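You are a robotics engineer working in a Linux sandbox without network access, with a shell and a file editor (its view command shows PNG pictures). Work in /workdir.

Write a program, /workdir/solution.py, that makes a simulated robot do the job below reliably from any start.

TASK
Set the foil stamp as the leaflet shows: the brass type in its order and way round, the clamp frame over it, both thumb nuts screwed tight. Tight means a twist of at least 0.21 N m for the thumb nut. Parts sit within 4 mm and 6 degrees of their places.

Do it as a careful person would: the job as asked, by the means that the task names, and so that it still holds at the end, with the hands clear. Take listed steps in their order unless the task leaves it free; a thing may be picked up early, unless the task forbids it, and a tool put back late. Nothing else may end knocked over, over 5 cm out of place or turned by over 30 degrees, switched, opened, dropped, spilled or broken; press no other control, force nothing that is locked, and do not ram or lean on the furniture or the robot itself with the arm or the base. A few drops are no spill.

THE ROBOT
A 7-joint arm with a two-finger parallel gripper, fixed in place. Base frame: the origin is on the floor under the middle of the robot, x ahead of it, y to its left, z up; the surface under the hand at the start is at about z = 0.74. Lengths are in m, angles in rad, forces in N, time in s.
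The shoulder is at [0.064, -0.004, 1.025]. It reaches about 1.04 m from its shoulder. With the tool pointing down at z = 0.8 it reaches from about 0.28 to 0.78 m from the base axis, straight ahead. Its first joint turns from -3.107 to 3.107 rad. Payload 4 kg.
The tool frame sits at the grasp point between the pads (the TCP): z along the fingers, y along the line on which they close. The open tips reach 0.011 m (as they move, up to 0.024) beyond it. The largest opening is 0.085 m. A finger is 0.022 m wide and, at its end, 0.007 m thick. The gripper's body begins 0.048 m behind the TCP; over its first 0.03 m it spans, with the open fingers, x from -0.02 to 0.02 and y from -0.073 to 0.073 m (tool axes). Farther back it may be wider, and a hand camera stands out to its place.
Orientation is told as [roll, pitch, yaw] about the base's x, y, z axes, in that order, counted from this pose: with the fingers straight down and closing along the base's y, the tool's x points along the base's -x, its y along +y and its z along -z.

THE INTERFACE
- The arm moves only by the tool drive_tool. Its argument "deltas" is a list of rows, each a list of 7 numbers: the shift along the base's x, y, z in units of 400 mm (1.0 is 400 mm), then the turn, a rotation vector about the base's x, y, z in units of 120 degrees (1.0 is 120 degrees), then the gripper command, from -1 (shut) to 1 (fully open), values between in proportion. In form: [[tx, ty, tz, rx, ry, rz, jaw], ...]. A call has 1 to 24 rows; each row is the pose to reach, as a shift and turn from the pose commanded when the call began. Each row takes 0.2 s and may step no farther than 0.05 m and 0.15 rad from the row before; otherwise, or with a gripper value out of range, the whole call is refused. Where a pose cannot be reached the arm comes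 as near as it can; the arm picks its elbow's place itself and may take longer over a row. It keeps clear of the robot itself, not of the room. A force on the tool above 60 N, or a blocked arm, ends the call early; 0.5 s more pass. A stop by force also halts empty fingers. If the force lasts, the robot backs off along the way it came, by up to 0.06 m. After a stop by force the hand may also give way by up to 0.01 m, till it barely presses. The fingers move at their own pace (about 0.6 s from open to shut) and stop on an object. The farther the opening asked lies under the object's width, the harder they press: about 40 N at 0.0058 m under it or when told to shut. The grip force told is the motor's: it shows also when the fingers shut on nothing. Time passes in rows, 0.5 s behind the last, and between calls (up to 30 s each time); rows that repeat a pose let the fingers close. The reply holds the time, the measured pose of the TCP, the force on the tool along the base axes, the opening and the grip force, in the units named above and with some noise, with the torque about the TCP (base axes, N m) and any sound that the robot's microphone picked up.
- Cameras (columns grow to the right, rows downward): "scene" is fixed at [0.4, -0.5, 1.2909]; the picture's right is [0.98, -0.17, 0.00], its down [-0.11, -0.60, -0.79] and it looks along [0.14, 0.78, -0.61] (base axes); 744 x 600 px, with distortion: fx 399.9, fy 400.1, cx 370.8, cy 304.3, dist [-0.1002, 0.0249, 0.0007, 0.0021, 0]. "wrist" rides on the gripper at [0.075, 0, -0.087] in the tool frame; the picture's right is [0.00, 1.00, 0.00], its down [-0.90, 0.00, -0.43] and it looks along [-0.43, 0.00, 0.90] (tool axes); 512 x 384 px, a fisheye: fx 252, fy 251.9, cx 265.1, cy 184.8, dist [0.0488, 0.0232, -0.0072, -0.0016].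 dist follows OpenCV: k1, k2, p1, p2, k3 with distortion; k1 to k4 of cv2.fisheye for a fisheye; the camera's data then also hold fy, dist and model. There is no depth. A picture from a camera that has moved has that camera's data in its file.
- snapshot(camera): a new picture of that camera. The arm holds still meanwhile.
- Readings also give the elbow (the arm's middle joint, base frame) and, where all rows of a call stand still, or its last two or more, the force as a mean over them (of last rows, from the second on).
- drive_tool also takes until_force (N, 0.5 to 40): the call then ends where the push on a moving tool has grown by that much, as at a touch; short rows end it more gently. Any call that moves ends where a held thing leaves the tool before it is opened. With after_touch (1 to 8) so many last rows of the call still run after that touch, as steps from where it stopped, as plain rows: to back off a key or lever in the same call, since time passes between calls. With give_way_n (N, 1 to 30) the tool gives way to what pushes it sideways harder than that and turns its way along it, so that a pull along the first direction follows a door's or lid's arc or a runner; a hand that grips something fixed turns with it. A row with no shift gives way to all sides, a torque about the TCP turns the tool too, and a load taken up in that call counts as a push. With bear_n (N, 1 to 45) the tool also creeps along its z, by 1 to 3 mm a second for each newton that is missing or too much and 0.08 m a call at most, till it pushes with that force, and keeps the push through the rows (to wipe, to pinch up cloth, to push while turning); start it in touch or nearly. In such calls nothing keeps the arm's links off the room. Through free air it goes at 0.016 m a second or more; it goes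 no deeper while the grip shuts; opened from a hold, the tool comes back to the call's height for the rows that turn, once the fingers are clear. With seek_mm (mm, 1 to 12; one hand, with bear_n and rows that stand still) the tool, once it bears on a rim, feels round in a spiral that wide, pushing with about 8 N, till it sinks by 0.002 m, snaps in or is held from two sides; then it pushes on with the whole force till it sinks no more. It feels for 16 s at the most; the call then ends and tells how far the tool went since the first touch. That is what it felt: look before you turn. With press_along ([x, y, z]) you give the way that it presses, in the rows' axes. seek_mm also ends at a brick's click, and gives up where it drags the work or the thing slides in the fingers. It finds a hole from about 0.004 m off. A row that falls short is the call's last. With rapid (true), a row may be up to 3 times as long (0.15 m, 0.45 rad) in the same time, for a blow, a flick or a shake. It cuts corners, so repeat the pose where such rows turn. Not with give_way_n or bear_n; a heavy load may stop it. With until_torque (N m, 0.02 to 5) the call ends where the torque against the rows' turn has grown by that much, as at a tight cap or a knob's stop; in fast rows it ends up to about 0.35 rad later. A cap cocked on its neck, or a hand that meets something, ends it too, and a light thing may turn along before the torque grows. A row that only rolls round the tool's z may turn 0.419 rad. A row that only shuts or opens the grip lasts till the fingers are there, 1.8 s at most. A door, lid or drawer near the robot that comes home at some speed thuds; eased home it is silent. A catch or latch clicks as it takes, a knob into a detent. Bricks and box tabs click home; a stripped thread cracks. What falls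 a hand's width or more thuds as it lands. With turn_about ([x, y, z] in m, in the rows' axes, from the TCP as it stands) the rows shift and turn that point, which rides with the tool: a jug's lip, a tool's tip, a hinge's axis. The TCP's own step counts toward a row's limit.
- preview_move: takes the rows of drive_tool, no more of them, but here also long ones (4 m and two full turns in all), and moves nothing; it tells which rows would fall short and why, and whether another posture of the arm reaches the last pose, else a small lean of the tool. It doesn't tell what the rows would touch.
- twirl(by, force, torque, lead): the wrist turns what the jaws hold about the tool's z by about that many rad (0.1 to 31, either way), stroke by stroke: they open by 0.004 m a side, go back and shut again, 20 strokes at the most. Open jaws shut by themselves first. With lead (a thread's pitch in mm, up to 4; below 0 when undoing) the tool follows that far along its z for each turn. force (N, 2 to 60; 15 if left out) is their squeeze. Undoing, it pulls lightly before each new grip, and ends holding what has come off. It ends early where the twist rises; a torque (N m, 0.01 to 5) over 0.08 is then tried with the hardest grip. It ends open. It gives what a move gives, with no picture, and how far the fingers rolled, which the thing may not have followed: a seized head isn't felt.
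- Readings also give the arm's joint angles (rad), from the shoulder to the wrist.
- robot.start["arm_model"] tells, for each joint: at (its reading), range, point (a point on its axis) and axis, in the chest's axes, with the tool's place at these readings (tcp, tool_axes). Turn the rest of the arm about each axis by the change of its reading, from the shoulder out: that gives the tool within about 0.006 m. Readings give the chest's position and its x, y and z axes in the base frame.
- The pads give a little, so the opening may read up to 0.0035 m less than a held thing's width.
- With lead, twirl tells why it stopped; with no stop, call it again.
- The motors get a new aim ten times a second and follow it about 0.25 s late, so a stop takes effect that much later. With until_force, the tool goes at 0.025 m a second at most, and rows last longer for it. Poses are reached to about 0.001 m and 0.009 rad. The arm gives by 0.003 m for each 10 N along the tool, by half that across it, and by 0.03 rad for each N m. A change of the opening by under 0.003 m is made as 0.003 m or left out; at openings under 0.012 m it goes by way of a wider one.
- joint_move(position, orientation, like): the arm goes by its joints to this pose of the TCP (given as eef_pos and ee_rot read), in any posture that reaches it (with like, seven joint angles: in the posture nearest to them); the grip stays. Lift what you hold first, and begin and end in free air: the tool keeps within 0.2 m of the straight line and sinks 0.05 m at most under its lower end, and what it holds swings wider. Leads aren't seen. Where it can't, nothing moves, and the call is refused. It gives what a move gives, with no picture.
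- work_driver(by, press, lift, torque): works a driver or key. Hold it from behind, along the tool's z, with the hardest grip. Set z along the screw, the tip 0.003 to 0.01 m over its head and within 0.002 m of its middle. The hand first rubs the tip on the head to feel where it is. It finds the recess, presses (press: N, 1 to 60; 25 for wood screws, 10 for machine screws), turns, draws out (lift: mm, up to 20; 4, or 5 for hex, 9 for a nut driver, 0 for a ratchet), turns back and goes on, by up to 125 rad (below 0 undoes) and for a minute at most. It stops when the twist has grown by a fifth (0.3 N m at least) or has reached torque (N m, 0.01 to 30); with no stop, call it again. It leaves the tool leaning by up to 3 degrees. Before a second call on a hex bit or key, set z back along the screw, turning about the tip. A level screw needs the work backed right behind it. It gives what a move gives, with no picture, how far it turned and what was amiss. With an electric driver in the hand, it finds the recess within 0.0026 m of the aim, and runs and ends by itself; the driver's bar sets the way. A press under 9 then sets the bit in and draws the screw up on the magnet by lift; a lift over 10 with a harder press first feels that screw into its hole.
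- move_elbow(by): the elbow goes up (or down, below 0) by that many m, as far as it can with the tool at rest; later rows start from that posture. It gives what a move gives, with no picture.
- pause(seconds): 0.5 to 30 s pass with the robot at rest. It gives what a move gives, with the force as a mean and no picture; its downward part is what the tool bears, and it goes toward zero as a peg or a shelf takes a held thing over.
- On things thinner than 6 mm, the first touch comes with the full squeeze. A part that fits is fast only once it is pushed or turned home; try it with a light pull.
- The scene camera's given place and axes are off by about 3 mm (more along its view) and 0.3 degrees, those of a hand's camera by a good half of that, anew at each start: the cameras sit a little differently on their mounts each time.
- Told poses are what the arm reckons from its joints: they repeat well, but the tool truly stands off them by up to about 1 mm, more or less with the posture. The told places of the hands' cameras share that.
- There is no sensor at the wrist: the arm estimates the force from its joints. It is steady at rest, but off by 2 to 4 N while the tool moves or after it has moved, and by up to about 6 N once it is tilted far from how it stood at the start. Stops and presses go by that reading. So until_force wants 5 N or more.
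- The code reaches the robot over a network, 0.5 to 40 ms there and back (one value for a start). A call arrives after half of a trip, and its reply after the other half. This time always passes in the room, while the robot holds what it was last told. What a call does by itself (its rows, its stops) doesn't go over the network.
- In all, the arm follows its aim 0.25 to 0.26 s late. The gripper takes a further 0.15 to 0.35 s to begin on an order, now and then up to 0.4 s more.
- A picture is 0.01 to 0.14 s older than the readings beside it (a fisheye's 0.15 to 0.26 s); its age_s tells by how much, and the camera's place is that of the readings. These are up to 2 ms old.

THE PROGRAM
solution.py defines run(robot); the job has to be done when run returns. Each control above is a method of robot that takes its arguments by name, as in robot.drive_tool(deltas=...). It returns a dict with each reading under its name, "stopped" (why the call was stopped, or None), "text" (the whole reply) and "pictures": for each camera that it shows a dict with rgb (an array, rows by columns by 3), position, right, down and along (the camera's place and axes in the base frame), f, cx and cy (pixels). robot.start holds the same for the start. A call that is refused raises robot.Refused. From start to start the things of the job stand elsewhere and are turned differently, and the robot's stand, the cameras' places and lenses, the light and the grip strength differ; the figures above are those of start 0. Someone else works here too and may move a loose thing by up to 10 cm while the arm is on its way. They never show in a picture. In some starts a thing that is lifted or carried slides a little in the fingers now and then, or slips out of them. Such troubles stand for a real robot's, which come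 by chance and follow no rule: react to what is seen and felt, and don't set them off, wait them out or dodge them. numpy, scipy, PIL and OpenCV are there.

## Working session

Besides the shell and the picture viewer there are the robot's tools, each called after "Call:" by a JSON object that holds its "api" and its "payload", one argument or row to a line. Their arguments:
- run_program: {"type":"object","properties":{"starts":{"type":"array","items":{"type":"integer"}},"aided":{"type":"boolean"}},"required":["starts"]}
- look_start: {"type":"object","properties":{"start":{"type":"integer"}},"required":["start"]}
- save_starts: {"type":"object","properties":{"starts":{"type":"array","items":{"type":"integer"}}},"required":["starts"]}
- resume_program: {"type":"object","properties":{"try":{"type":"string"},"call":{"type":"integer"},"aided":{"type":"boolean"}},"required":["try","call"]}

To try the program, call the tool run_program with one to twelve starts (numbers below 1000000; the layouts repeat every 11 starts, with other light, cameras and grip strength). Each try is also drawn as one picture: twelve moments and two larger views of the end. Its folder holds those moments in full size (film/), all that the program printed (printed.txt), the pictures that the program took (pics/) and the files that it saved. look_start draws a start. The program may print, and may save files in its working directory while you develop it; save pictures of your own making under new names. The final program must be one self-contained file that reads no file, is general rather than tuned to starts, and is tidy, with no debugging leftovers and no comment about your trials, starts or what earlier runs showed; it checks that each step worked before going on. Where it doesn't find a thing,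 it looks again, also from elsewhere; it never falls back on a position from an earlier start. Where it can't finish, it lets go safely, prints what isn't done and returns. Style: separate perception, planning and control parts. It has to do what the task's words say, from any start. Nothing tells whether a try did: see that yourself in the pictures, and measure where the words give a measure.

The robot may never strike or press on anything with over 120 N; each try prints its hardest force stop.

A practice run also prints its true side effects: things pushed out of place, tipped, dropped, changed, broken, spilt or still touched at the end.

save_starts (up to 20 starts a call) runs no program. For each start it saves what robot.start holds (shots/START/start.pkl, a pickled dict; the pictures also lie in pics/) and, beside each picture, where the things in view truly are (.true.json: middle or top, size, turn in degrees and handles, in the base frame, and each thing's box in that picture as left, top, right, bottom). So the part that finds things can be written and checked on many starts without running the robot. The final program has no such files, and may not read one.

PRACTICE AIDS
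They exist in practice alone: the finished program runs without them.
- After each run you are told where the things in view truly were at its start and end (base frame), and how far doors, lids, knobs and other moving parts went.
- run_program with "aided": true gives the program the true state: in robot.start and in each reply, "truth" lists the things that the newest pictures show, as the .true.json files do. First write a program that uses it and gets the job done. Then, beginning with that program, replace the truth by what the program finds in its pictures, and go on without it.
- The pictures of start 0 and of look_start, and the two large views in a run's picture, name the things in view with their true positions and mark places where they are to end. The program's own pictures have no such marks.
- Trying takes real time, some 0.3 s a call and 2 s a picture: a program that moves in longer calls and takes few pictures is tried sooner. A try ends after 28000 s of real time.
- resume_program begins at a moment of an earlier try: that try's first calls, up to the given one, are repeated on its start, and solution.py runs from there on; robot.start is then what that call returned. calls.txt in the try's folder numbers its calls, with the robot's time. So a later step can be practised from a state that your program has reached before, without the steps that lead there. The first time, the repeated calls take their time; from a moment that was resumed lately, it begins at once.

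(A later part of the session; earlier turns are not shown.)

View /tmp/a.png

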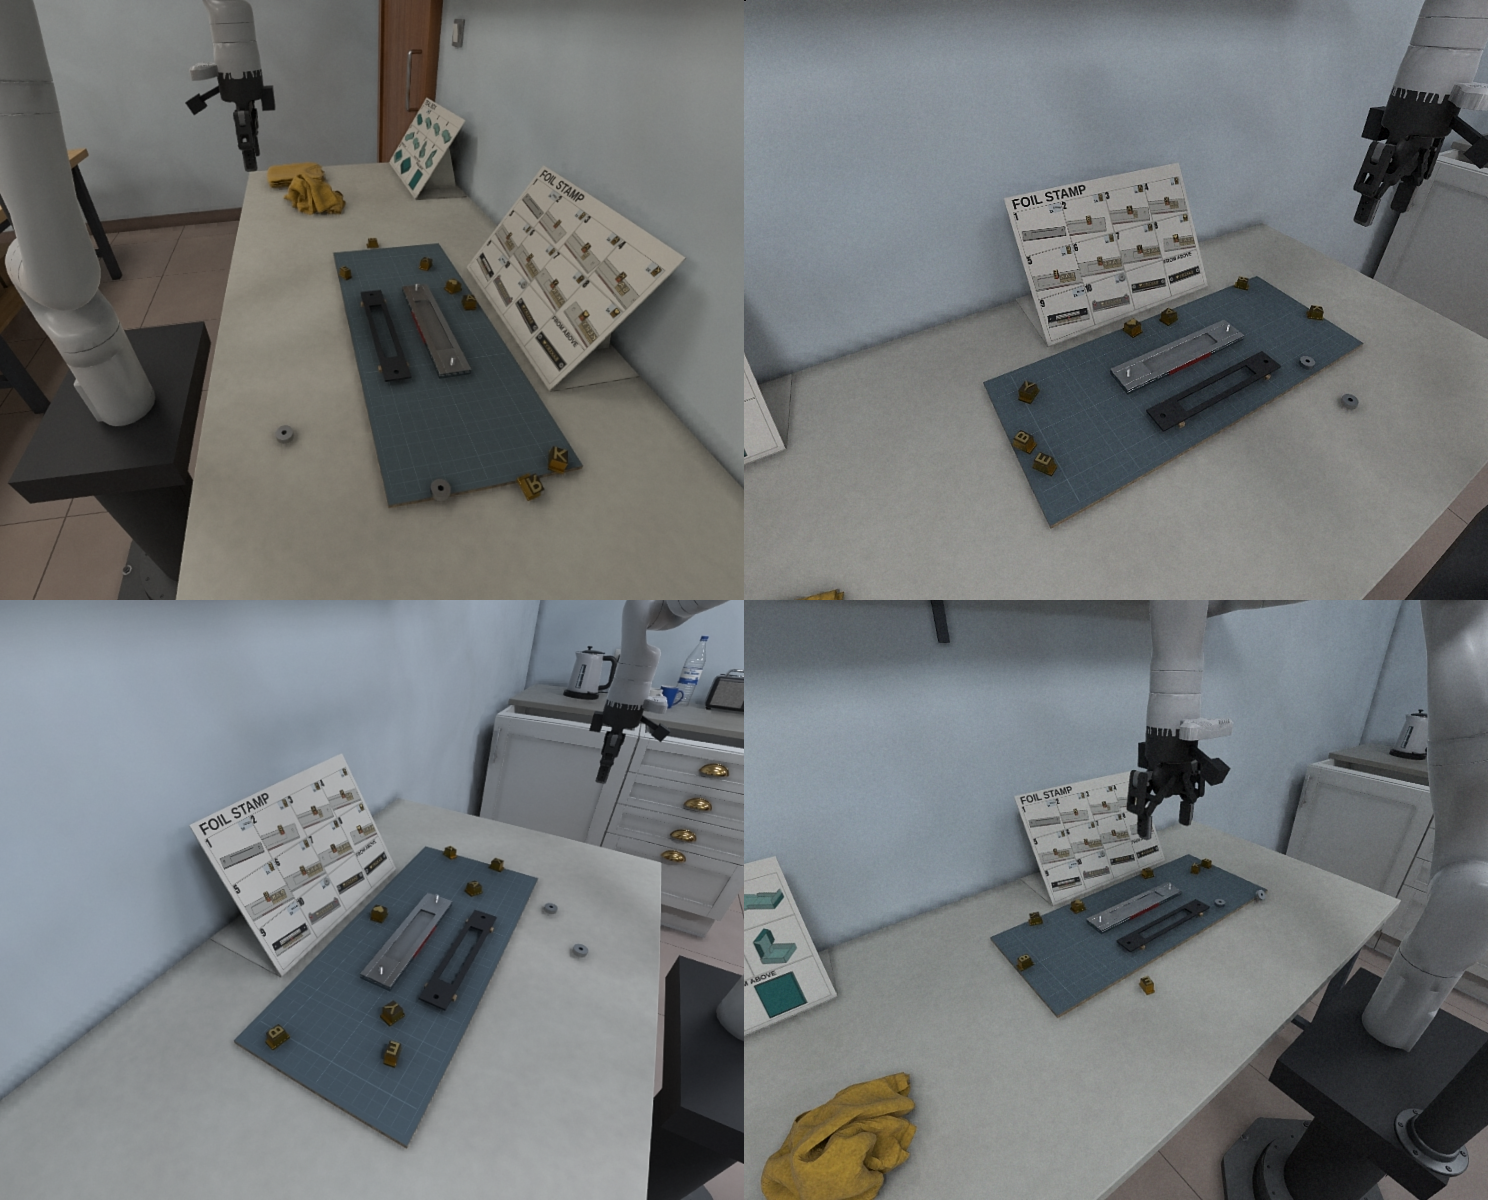

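View /tmp/d.png

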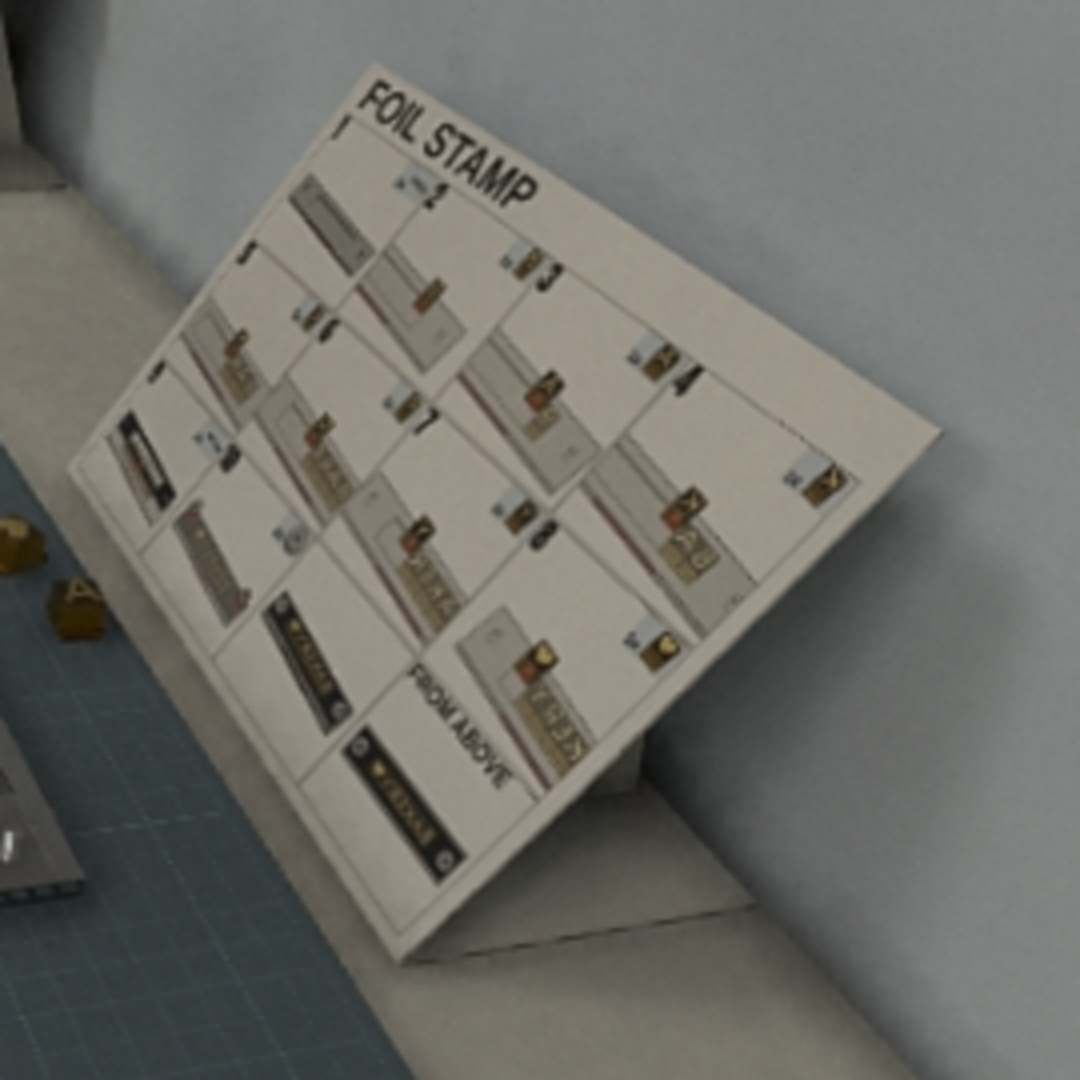

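View /tmp/b.png

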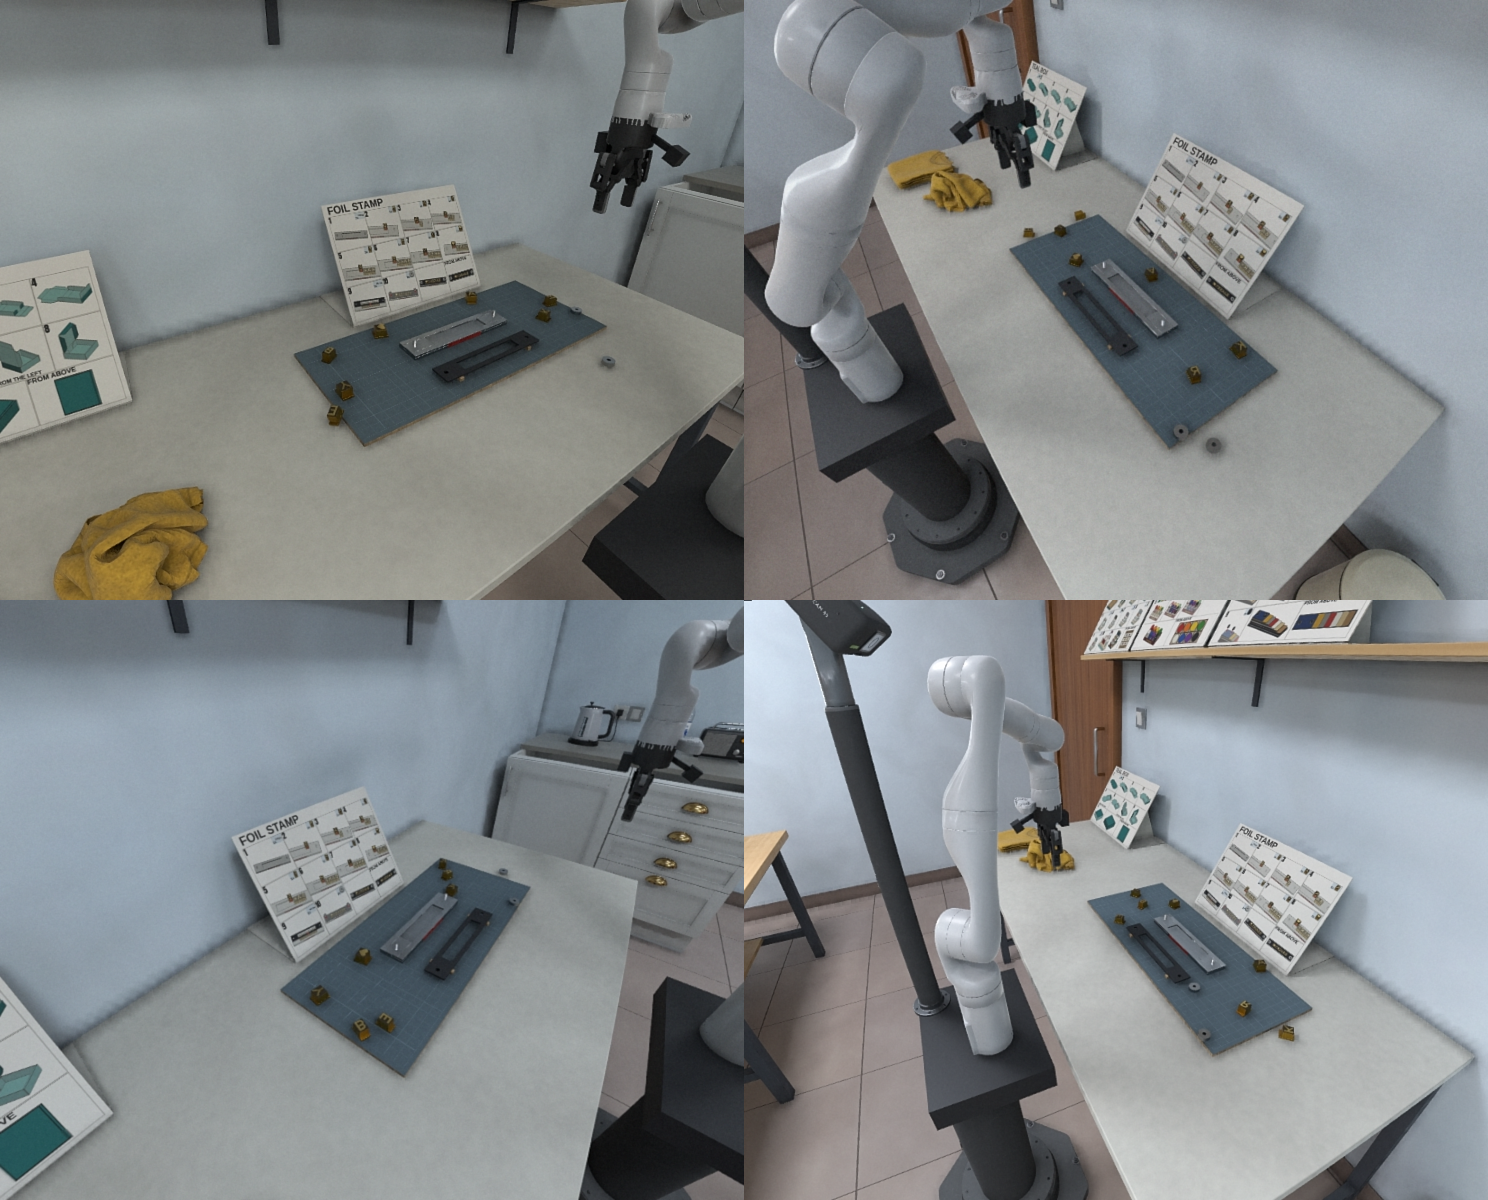

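View /tmp/c.png

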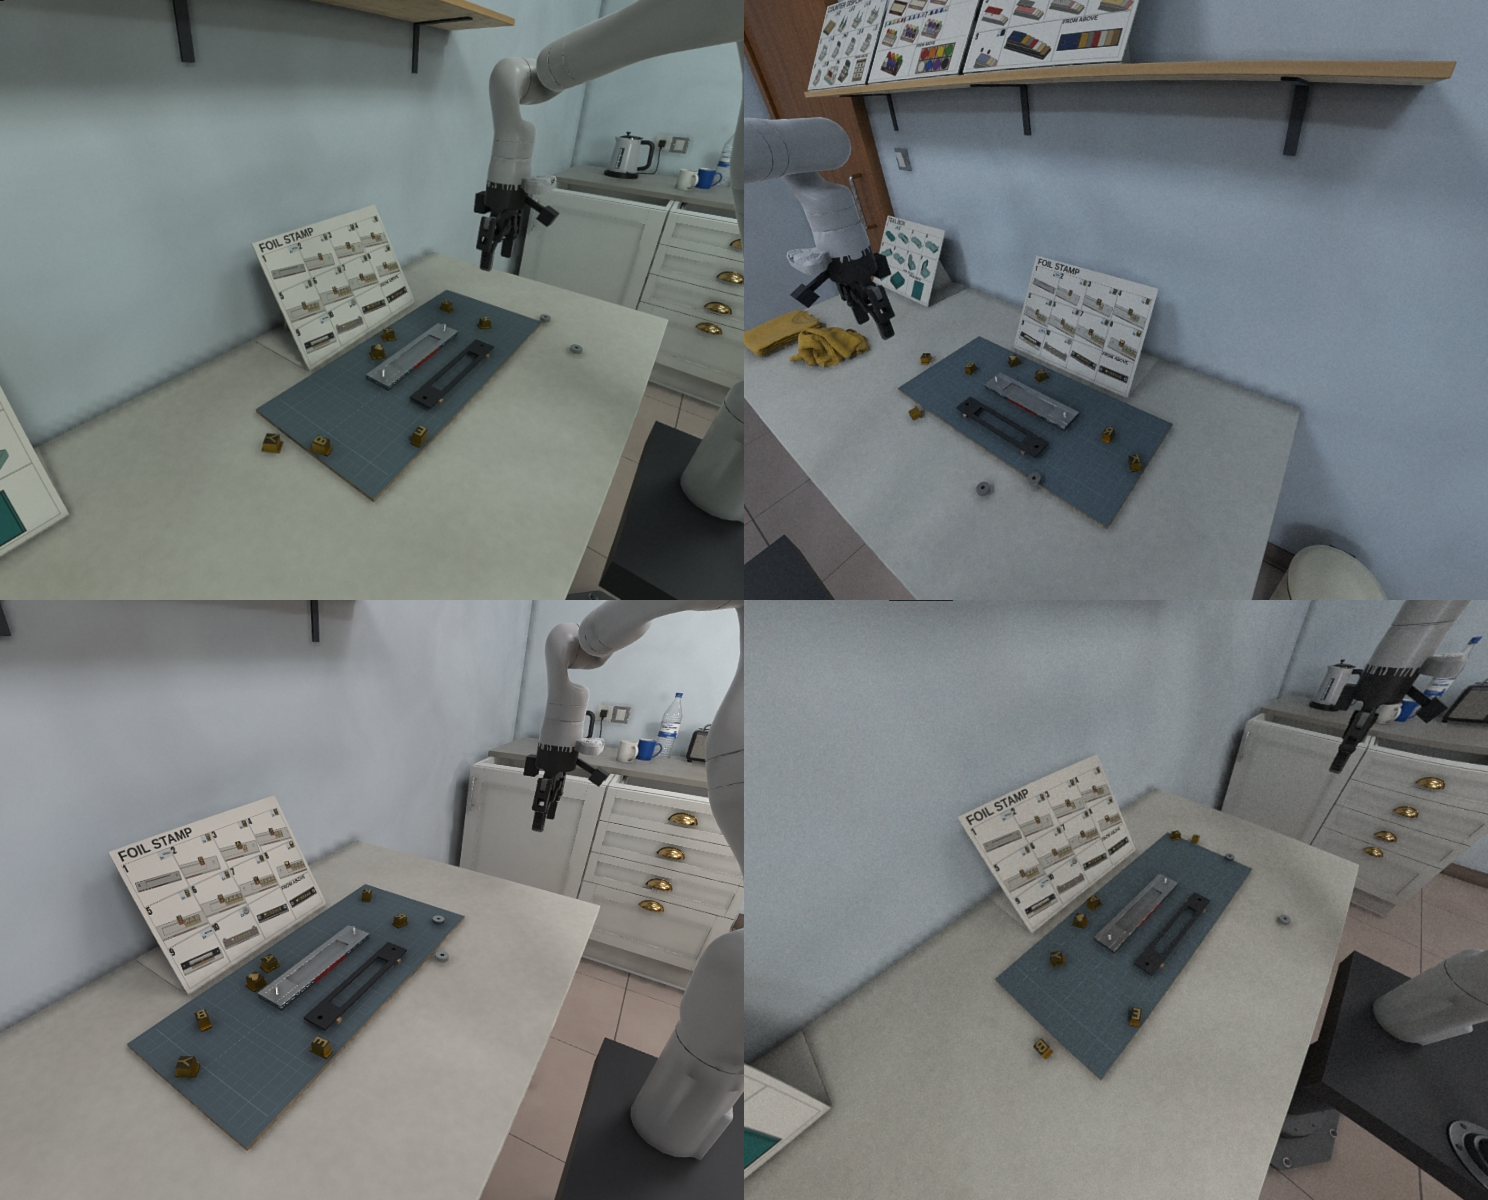

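Call:
{"api": "look_start", "payload": {
  "start": 8
}}

```text
time: 0.0
eef_pos: [0.511, -0.0647, 1.0035]
ee_rot: [0.0, 0.0, 0.0]
force: [0.0, 0.0, 0.0]
wrist_torque: [0.0, 0.0, 0.0]
finger_gap: 0.0851
grasp_force: 0.1
joint angles: [0.407, 0.464, 0.845, 1.538, -0.356, 1.3, -2.662]
elbow: [0.24, 0.0691, 1.399]
chest position: [-0.0, 0.0001, 1.0247]
chest axes: [[1.0, 0.0004, 0.0], [-0.0004, 1.0, 0.0], [0.0, 0.0, 1.0]]
pictures: runs/002_start8/pics/000_scene.png, runs/002_start8/pics/000_wrist.png
```

View /workdir/runs/002_start8/pics/000_scene.png

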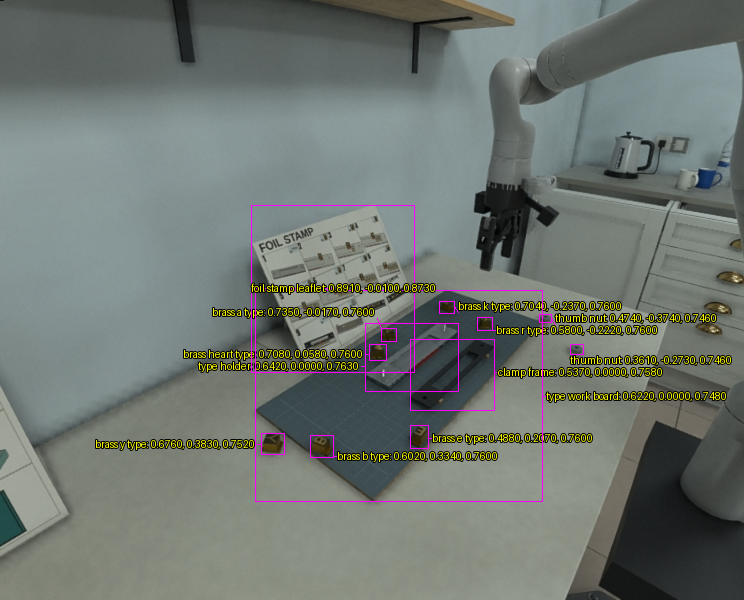

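View /workdir/shots/8/pics/000_wrist.png

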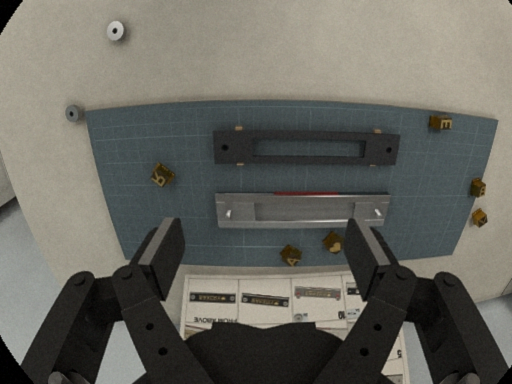

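```bash
mkdir -p /workdir/dev; cd /workdir; cat > dev/base.py <<'EOF'
import numpy as np, pickle, time
from scipy.spatial.transform import Rotation as Rot
R0=np.diag([-1.,1.,-1.])
def R_of(rpy): return Rot.from_euler('xyz',rpy).as_matrix()@R0
def rpy_of(R): return Rot.from_matrix(R@R0).as_euler('xyz')
class Arm:
    def __init__(s,robot):
        s.r=robot; s.last=robot.start; s.p=np.array(s.last['eef_pos']); s.R=R_of(s.last['ee_rot']); s.jaw=1.0; s.n=0
    def sync(s):
        s.p=np.array(s.last['eef_pos']); s.R=R_of(s.last['ee_rot'])
    def move(s,p=None,R=None,jaw=None,step=0.04,astep=0.13,hold=0,**kw):
        p=s.p if p is None else np.array(p,float); R=s.R if R is None else R
        if jaw is not None: s.jaw=jaw
        while True:
            d=p-s.p; w=Rot.from_matrix(R@s.R.T).as_rotvec()
            n=int(max(1,np.ceil(np.linalg.norm(d)/step),np.ceil(np.linalg.norm(w)/astep)))
            m=min(n,24-hold)
            rows=[[*(d*(i+1)/n/0.4),*(w*(i+1)/n/np.radians(120)),s.jaw] for i in range(m)]
            if m==n: rows+= [rows[-1]]*hold
            s.last=s.r.drive_tool(deltas=[[float(x) for x in r] for r in rows],**kw)
            s.p=s.p+d*m/n; s.R=Rot.from_rotvec(w*m/n).as_matrix()@s.R
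            if s.last['stopped']:
                print('STOP',s.last['text']); s.sync(); return s.last
            if m==n: return s.last
    def snap(s,name,cam='wrist'):
        r=s.r.snapshot(camera=cam)
        pickle.dump(r,open(f'{name}.pkl','wb'))
        return r
EOF
cat dev/base.py > solution.py; cat >> solution.py <<'EOF'
def run(robot):
    a=Arm(robot)
    print([m for m in dir(robot) if not m.startswith('_')])
    r=a.move([0.6,0.0,0.95],R_of([0,0,0]));print(r['text'], r.keys(), r['pictures'].keys())
    r=a.snap('a0'); print(r['text'])
    k=0
    for y in (-0.13,0.0,0.13):
        for (x,z,pit) in ((0.80,0.98,-0.75),(0.76,0.88,-0.6)):
            a.move([x-0.05,y,z+0.03],R_of([0,pit,0]))
            r=a.move([x,y,z],R_of([0,pit,0]));print(r['eef_pos'],r['ee_rot']); a.snap(f'l{k}');k+=1
            a.move([x-0.05,y,z+0.03],R_of([0,pit,0]))
    a.move([0.65,0,0.9],R_of([0,0,0]))
    k=0
    for y in (0.1,0,-0.1):
        for x in (0.66,0.56):
            r=a.move([x,y,0.82]);print(r['eef_pos'],r['ee_rot']); a.snap(f'h{k}');k+=1
    for p in ([0.6,-0.222,0.81],[0.72,-0.237,0.81],[0.49,-0.374,0.80],[0.5,0.207,0.81],[0.62,0.334,0.81],[0.69,0.383,0.81],[0.72,0.058,0.82],[0.74,-0.017,0.82]):
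        a.move([a.p[0],a.p[1],0.85]);a.move([p[0],p[1],0.85]);r=a.move(p);print(r['eef_pos'],r['ee_rot']); a.snap(f't{k}');k+=1
    a.move([0.6,0,0.95])
EOF
```

```text
(no output)
```

Call:
{"api": "run_program", "payload": {
  "starts": [8],
  "aided": true
}}

```text
start 8: the program ran to its end; ended at 67 s after 72 calls; force stops 0; side effects: none; picture: runs/003_start8/film.png
truly, at the start (base frame, m): brass heart type middle [0.708, 0.058, 0.76], turned 147.0 degrees; brass y type middle [0.676, 0.383, 0.752], turned 125.0 degrees; brass r type middle [0.58, -0.222, 0.76], turned -40.0 degrees; brass e type middle [0.488, 0.207, 0.76], turned -174.0 degrees; brass k type middle [0.704, -0.237, 0.76], turned 89.0 degrees; brass a type middle [0.735, -0.017, 0.76], turned 145.0 degrees; brass b type middle [0.602, 0.334, 0.76], turned 106.0 degrees; clamp frame middle [0.537, 0.0, 0.758], turned -90.0 degrees; thumb nut middle [0.474, -0.374, 0.746], turned -28.0 degrees; thumb nut middle [0.361, -0.273, 0.746], turned -57.0 degrees; type holder middle [0.642, 0.0, 0.763], turned -90.0 degrees; type work board middle [0.622, 0.0, 0.748], turned -90.0 degrees; foil stamp leaflet middle [0.891, -0.01, 0.873], turned -88.0 degrees
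truly, at the end (base frame, m): brass heart type middle [0.708, 0.058, 0.76], turned 147.0 degrees; brass y type middle [0.676, 0.383, 0.752], turned 125.0 degrees; brass r type middle [0.58, -0.222, 0.76], turned -40.0 degrees; brass e type middle [0.488, 0.207, 0.76], turned -174.0 degrees; brass k type middle [0.704, -0.237, 0.76], turned 89.0 degrees; brass a type middle [0.735, -0.017, 0.76], turned 145.0 degrees; brass b type middle [0.602, 0.334, 0.76], turned 106.0 degrees; clamp frame middle [0.537, 0.0, 0.758], turned -90.0 degrees; thumb nut middle [0.474, -0.374, 0.746], turned -28.0 degrees; thumb nut middle [0.361, -0.273, 0.746], turned -57.0 degrees; type work board middle [0.622, 0.0, 0.748], turned -90.0 degrees; type holder middle [0.642, 0.0, 0.763], turned -90.0 degrees; foil stamp leaflet middle [0.891, -0.01, 0.873], turned -88.0 degrees
['Refused', 'start']
time: 1.4
eef_pos: [0.6, 0.0002, 0.9498]
ee_rot: [-0.002, 0.002, -0.002]
force: [1.0, 1.0, -0.2]
wrist_torque: [-0.05, 0.12, 0.01]
finger_gap: 0.0851
grasp_force: 0.0
joint angles: [0.408, 0.702, 0.77, 1.318, -0.482, 1.312, -2.78]
elbow: [0.315, 0.1028, 1.3431]
joints allow a turn about the tool's z of: [0.524, -6.283]
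chest position: [-0.0, 0.0001, 1.0247]
chest axes: [[1.0, 0.0, 0.0], [0.0, 1.0, 0.0], [0.0, 0.0, 1.0]] dict_keys(['stopped', 'text', 'time', 'eef_pos', 'ee_rot', 'force', 'wrist_torque', 'finger_gap', 'grasp_force', 'joint angles', 'elbow', "joints allow a turn about the tool's z of", 'chest position', 'chest axes', 'truth', 'pictures']) dict_keys([])
taken
[0.7996, -0.1308, 0.9804] [0.0, -0.752, 0.004]
[0.7601, -0.13, 0.8793] [-0.002, -0.599, -0.002]
[0.8, -0.0005, 0.9797] [0.0, -0.749, 0.0]
[0.7602, -0.0, 0.8805] [-0.001, -0.599, 0.002]
[0.7997, 0.1299, 0.98] [0.002, -0.748, -0.004]
[0.7596, 0.1303, 0.8796] [-0.002, -0.601, -0.001]
[0.6606, 0.1005, 0.8192] [-0.004, 0.0, 0.002]
[0.5606, 0.0994, 0.82] [-0.002, 0.0, 0.002]
[0.6601, 0.0006, 0.8203] [-0.002, -0.001, 0.002]
[0.5604, -0.0007, 0.8197] [-0.002, 0.0, 0.002]
[0.661, -0.0996, 0.821] [-0.002, -0.001, 0.002]
[0.5601, -0.1005, 0.8193] [0.0, 0.0, 0.002]
[0.6003, -0.2208, 0.8092] [0.0, 0.0, 0.002]
[0.7206, -0.2372, 0.8136] [0.0, -0.005, 0.004]
[0.4905, -0.3748, 0.7996] [0.0, 0.0, 0.002]
[0.5001, 0.2063, 0.8095] [-0.002, 0.0, 0.002]
[0.6046, 0.3188, 0.81] [0.0, -0.002, 0.009]
[0.6051, 0.3195, 0.8101] [-0.001, -0.002, 0.009]
[0.6349, -0.0061, 0.8196] [-0.001, -0.002, 0.009]
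[0.6549, -0.0816, 0.8198] [-0.002, -0.002, 0.009]
```

```bash
cd /workdir/runs/003_start8; ls . pics film; cat calls.txt | tail -30; cat printed.txt | tail; python3 -c "
import cv2,numpy as np,glob
fs=sorted(glob.glob('pics/*wrist.png'))
print(fs)
ims=[cv2.imread(f) for f in fs[2:8]]
cv2.imwrite('/tmp/a.png',np.vstack([np.hstack(ims[0:6:2]),np.hstack(ims[1:6:2])]))
ims=[cv2.imread(f) for f in fs[8:14]]
cv2.imwrite('/tmp/b.png',np.vstack([np.hstack(ims[0:6:2]),np.hstack(ims[1:6:2])]))
"
```

```text
.:
a0.pkl
calls.txt
film
film.png
h0.pkl
h1.pkl
h2.pkl
h3.pkl
h4.pkl
h5.pkl
l0.pkl
l1.pkl
l2.pkl
l3.pkl
l4.pkl
l5.pkl
pics
printed.txt
solution.py
t10.pkl
t11.pkl
t12.pkl
t13.pkl
t6.pkl
t7.pkl
t8.pkl
t9.pkl

film:
00_0s.png
01_5s.png
02_11s.png
03_17s.png
04_22s.png
05_29s.png
06_41s.png
07_47s.png
08_53s.png
09_58s.png
10_63s.png
11_67s.png

pics:
000_scene.json
000_scene.png
000_wrist.json
000_wrist.png
002_wrist.json
002_wrist.png
005_wrist.json
005_wrist.png
010_wrist.json
010_wrist.png
015_wrist.json
015_wrist.png
019_wrist.json
019_wrist.png
024_wrist.json
024_wrist.png
028_wrist.json
028_wrist.png
033_wrist.json
033_wrist.png
035_wrist.json
035_wrist.png
038_wrist.json
038_wrist.png
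040_wrist.json
040_wrist.png
042_wrist.json
042_wrist.png
045_wrist.json
045_wrist.png
049_wrist.json
049_wrist.png
054_wrist.json
054_wrist.png
059_wrist.json
059_wrist.png
064_wrist.json
064_wrist.png
068_wrist.json
068_wrist.png
073_wrist.json
073_wrist.png
078_wrist.json
078_wrist.png
082_wrist.json
082_wrist.png
43 39.3 s snapshot
44 40.8 s drive_tool
45 42.9 s drive_tool
46 43.6 s drive_tool
47 43.6 s snapshot
48 44.3 s drive_tool
49 47.0 s drive_tool
50 47.9 s drive_tool
51 47.9 s snapshot
52 49.6 s drive_tool
53 53.1 s drive_tool
54 53.8 s drive_tool
55 53.8 s snapshot
56 54.5 s drive_tool
57 56.8 s drive_tool
58 57.5 s drive_tool
59 57.6 s snapshot
60 58.3 s drive_tool
61 59.0 s drive_tool
62 59.7 s drive_tool
63 59.7 s snapshot
64 60.4 s drive_tool
65 62.7 s drive_tool
66 63.4 s drive_tool
67 63.5 s snapshot
68 64.2 s drive_tool
69 65.1 s drive_tool
70 65.8 s drive_tool
71 65.8 s snapshot
72 67.3 s drive_tool
[0.661, -0.0996, 0.821] [-0.002, -0.001, 0.002]
[0.5601, -0.1005, 0.8193] [0.0, 0.0, 0.002]
[0.6003, -0.2208, 0.8092] [0.0, 0.0, 0.002]
[0.7206, -0.2372, 0.8136] [0.0, -0.005, 0.004]
[0.4905, -0.3748, 0.7996] [0.0, 0.0, 0.002]
[0.5001, 0.2063, 0.8095] [-0.002, 0.0, 0.002]
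[0.6046, 0.3188, 0.81] [0.0, -0.002, 0.009]
[0.6051, 0.3195, 0.8101] [-0.001, -0.002, 0.009]
[0.6349, -0.0061, 0.8196] [-0.001, -0.002, 0.009]
[0.6549, -0.0816, 0.8198] [-0.002, -0.002, 0.009]
['pics/000_wrist.png', 'pics/002_wrist.png', 'pics/005_wrist.png', 'pics/010_wrist.png', 'pics/015_wrist.png', 'pics/019_wrist.png', 'pics/024_wrist.png', 'pics/028_wrist.png', 'pics/033_wrist.png', 'pics/035_wrist.png', 'pics/038_wrist.png', 'pics/040_wrist.png', 'pics/042_wrist.png', 'pics/045_wrist.png', 'pics/049_wrist.png', 'pics/054_wrist.png', 'pics/059_wrist.png', 'pics/064_wrist.png', 'pics/068_wrist.png', 'pics/073_wrist.png', 'pics/078_wrist.png', 'pics/082_wrist.png']
```

View /tmp/a.png

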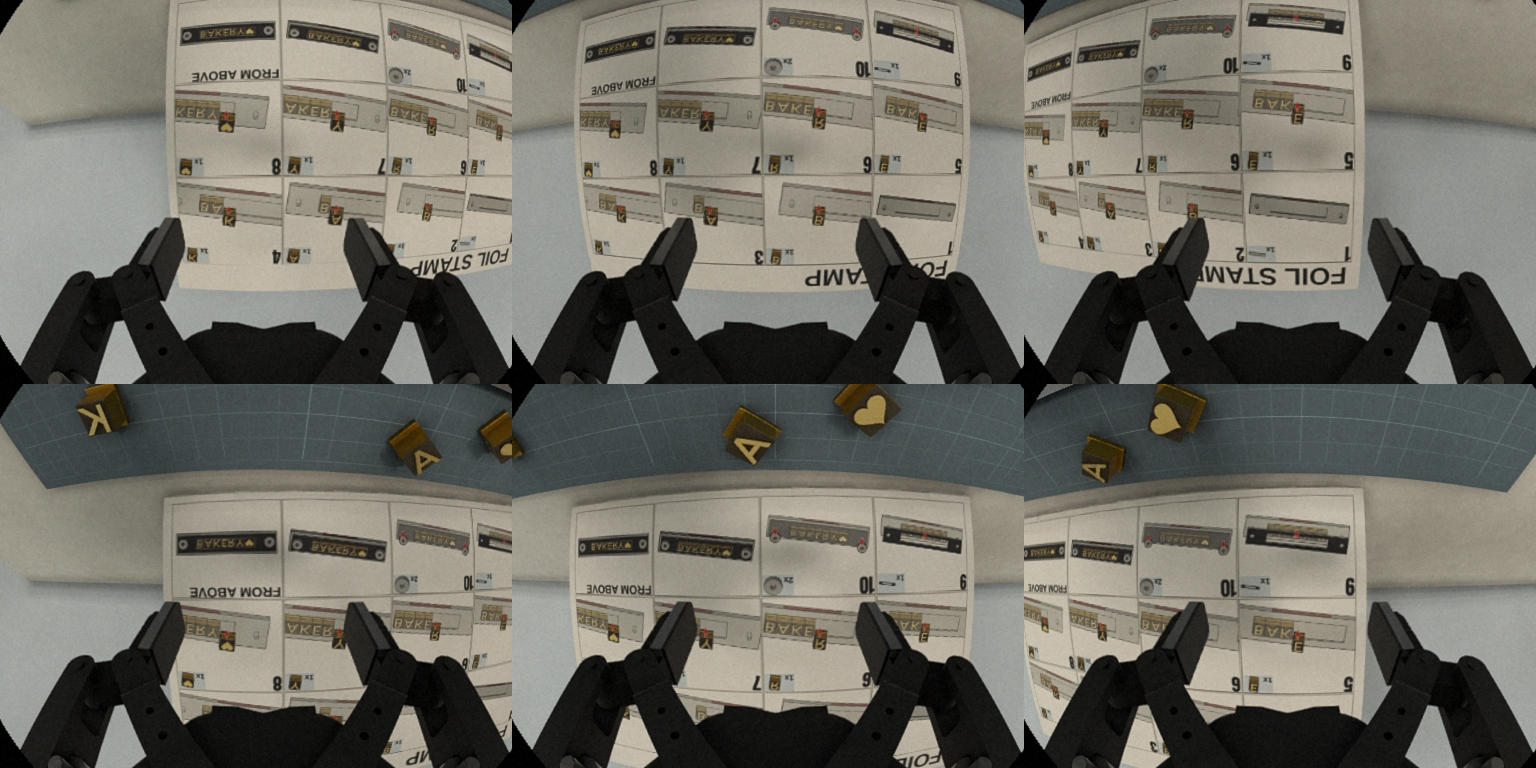

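View /tmp/b.png

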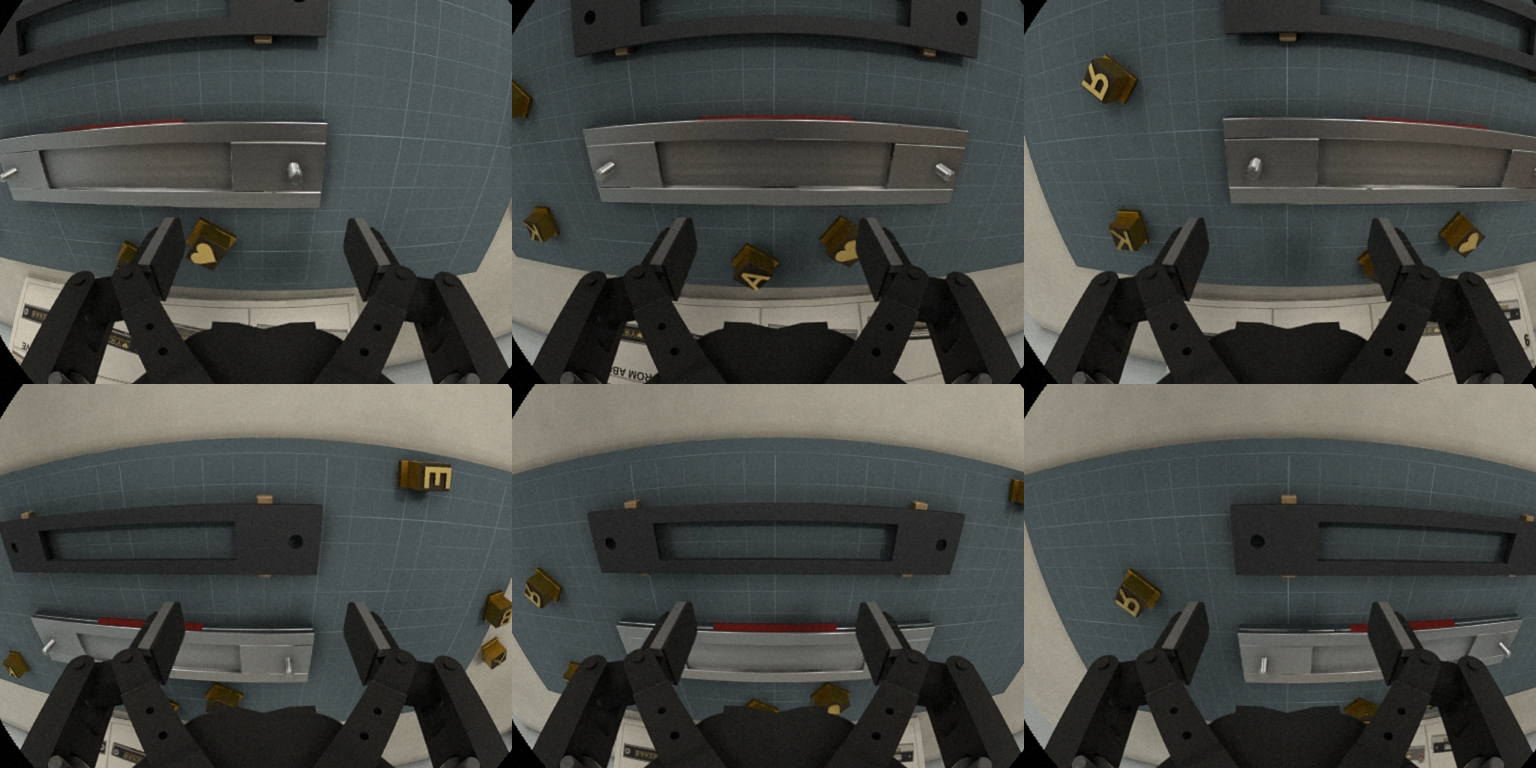

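```bash
cd /workdir/runs/003_start8; python3 -c "
import cv2,numpy as np,glob
fs=sorted(glob.glob('pics/*wrist.png'))
a=cv2.imread(fs[3])[110:230,160:500][::-1,::-1]
b=cv2.imread(fs[4])[0:260,60:470][::-1,::-1]
a=cv2.resize(a,None,fx=4.5,fy=4.5,interpolation=cv2.INTER_CUBIC);b=cv2.resize(b,(a.shape[1],int(260*a.shape[1]/410)),interpolation=cv2.INTER_CUBIC)
cv2.imwrite('/tmp/a.png',np.vstack([a,b]))
ims=[cv2.imread(f) for f in fs[14:20]]
cv2.imwrite('/tmp/b.png',np.vstack([np.hstack(ims[0:6:2]),np.hstack(ims[1:6:2])]))
"
```

```text
(no output)
```

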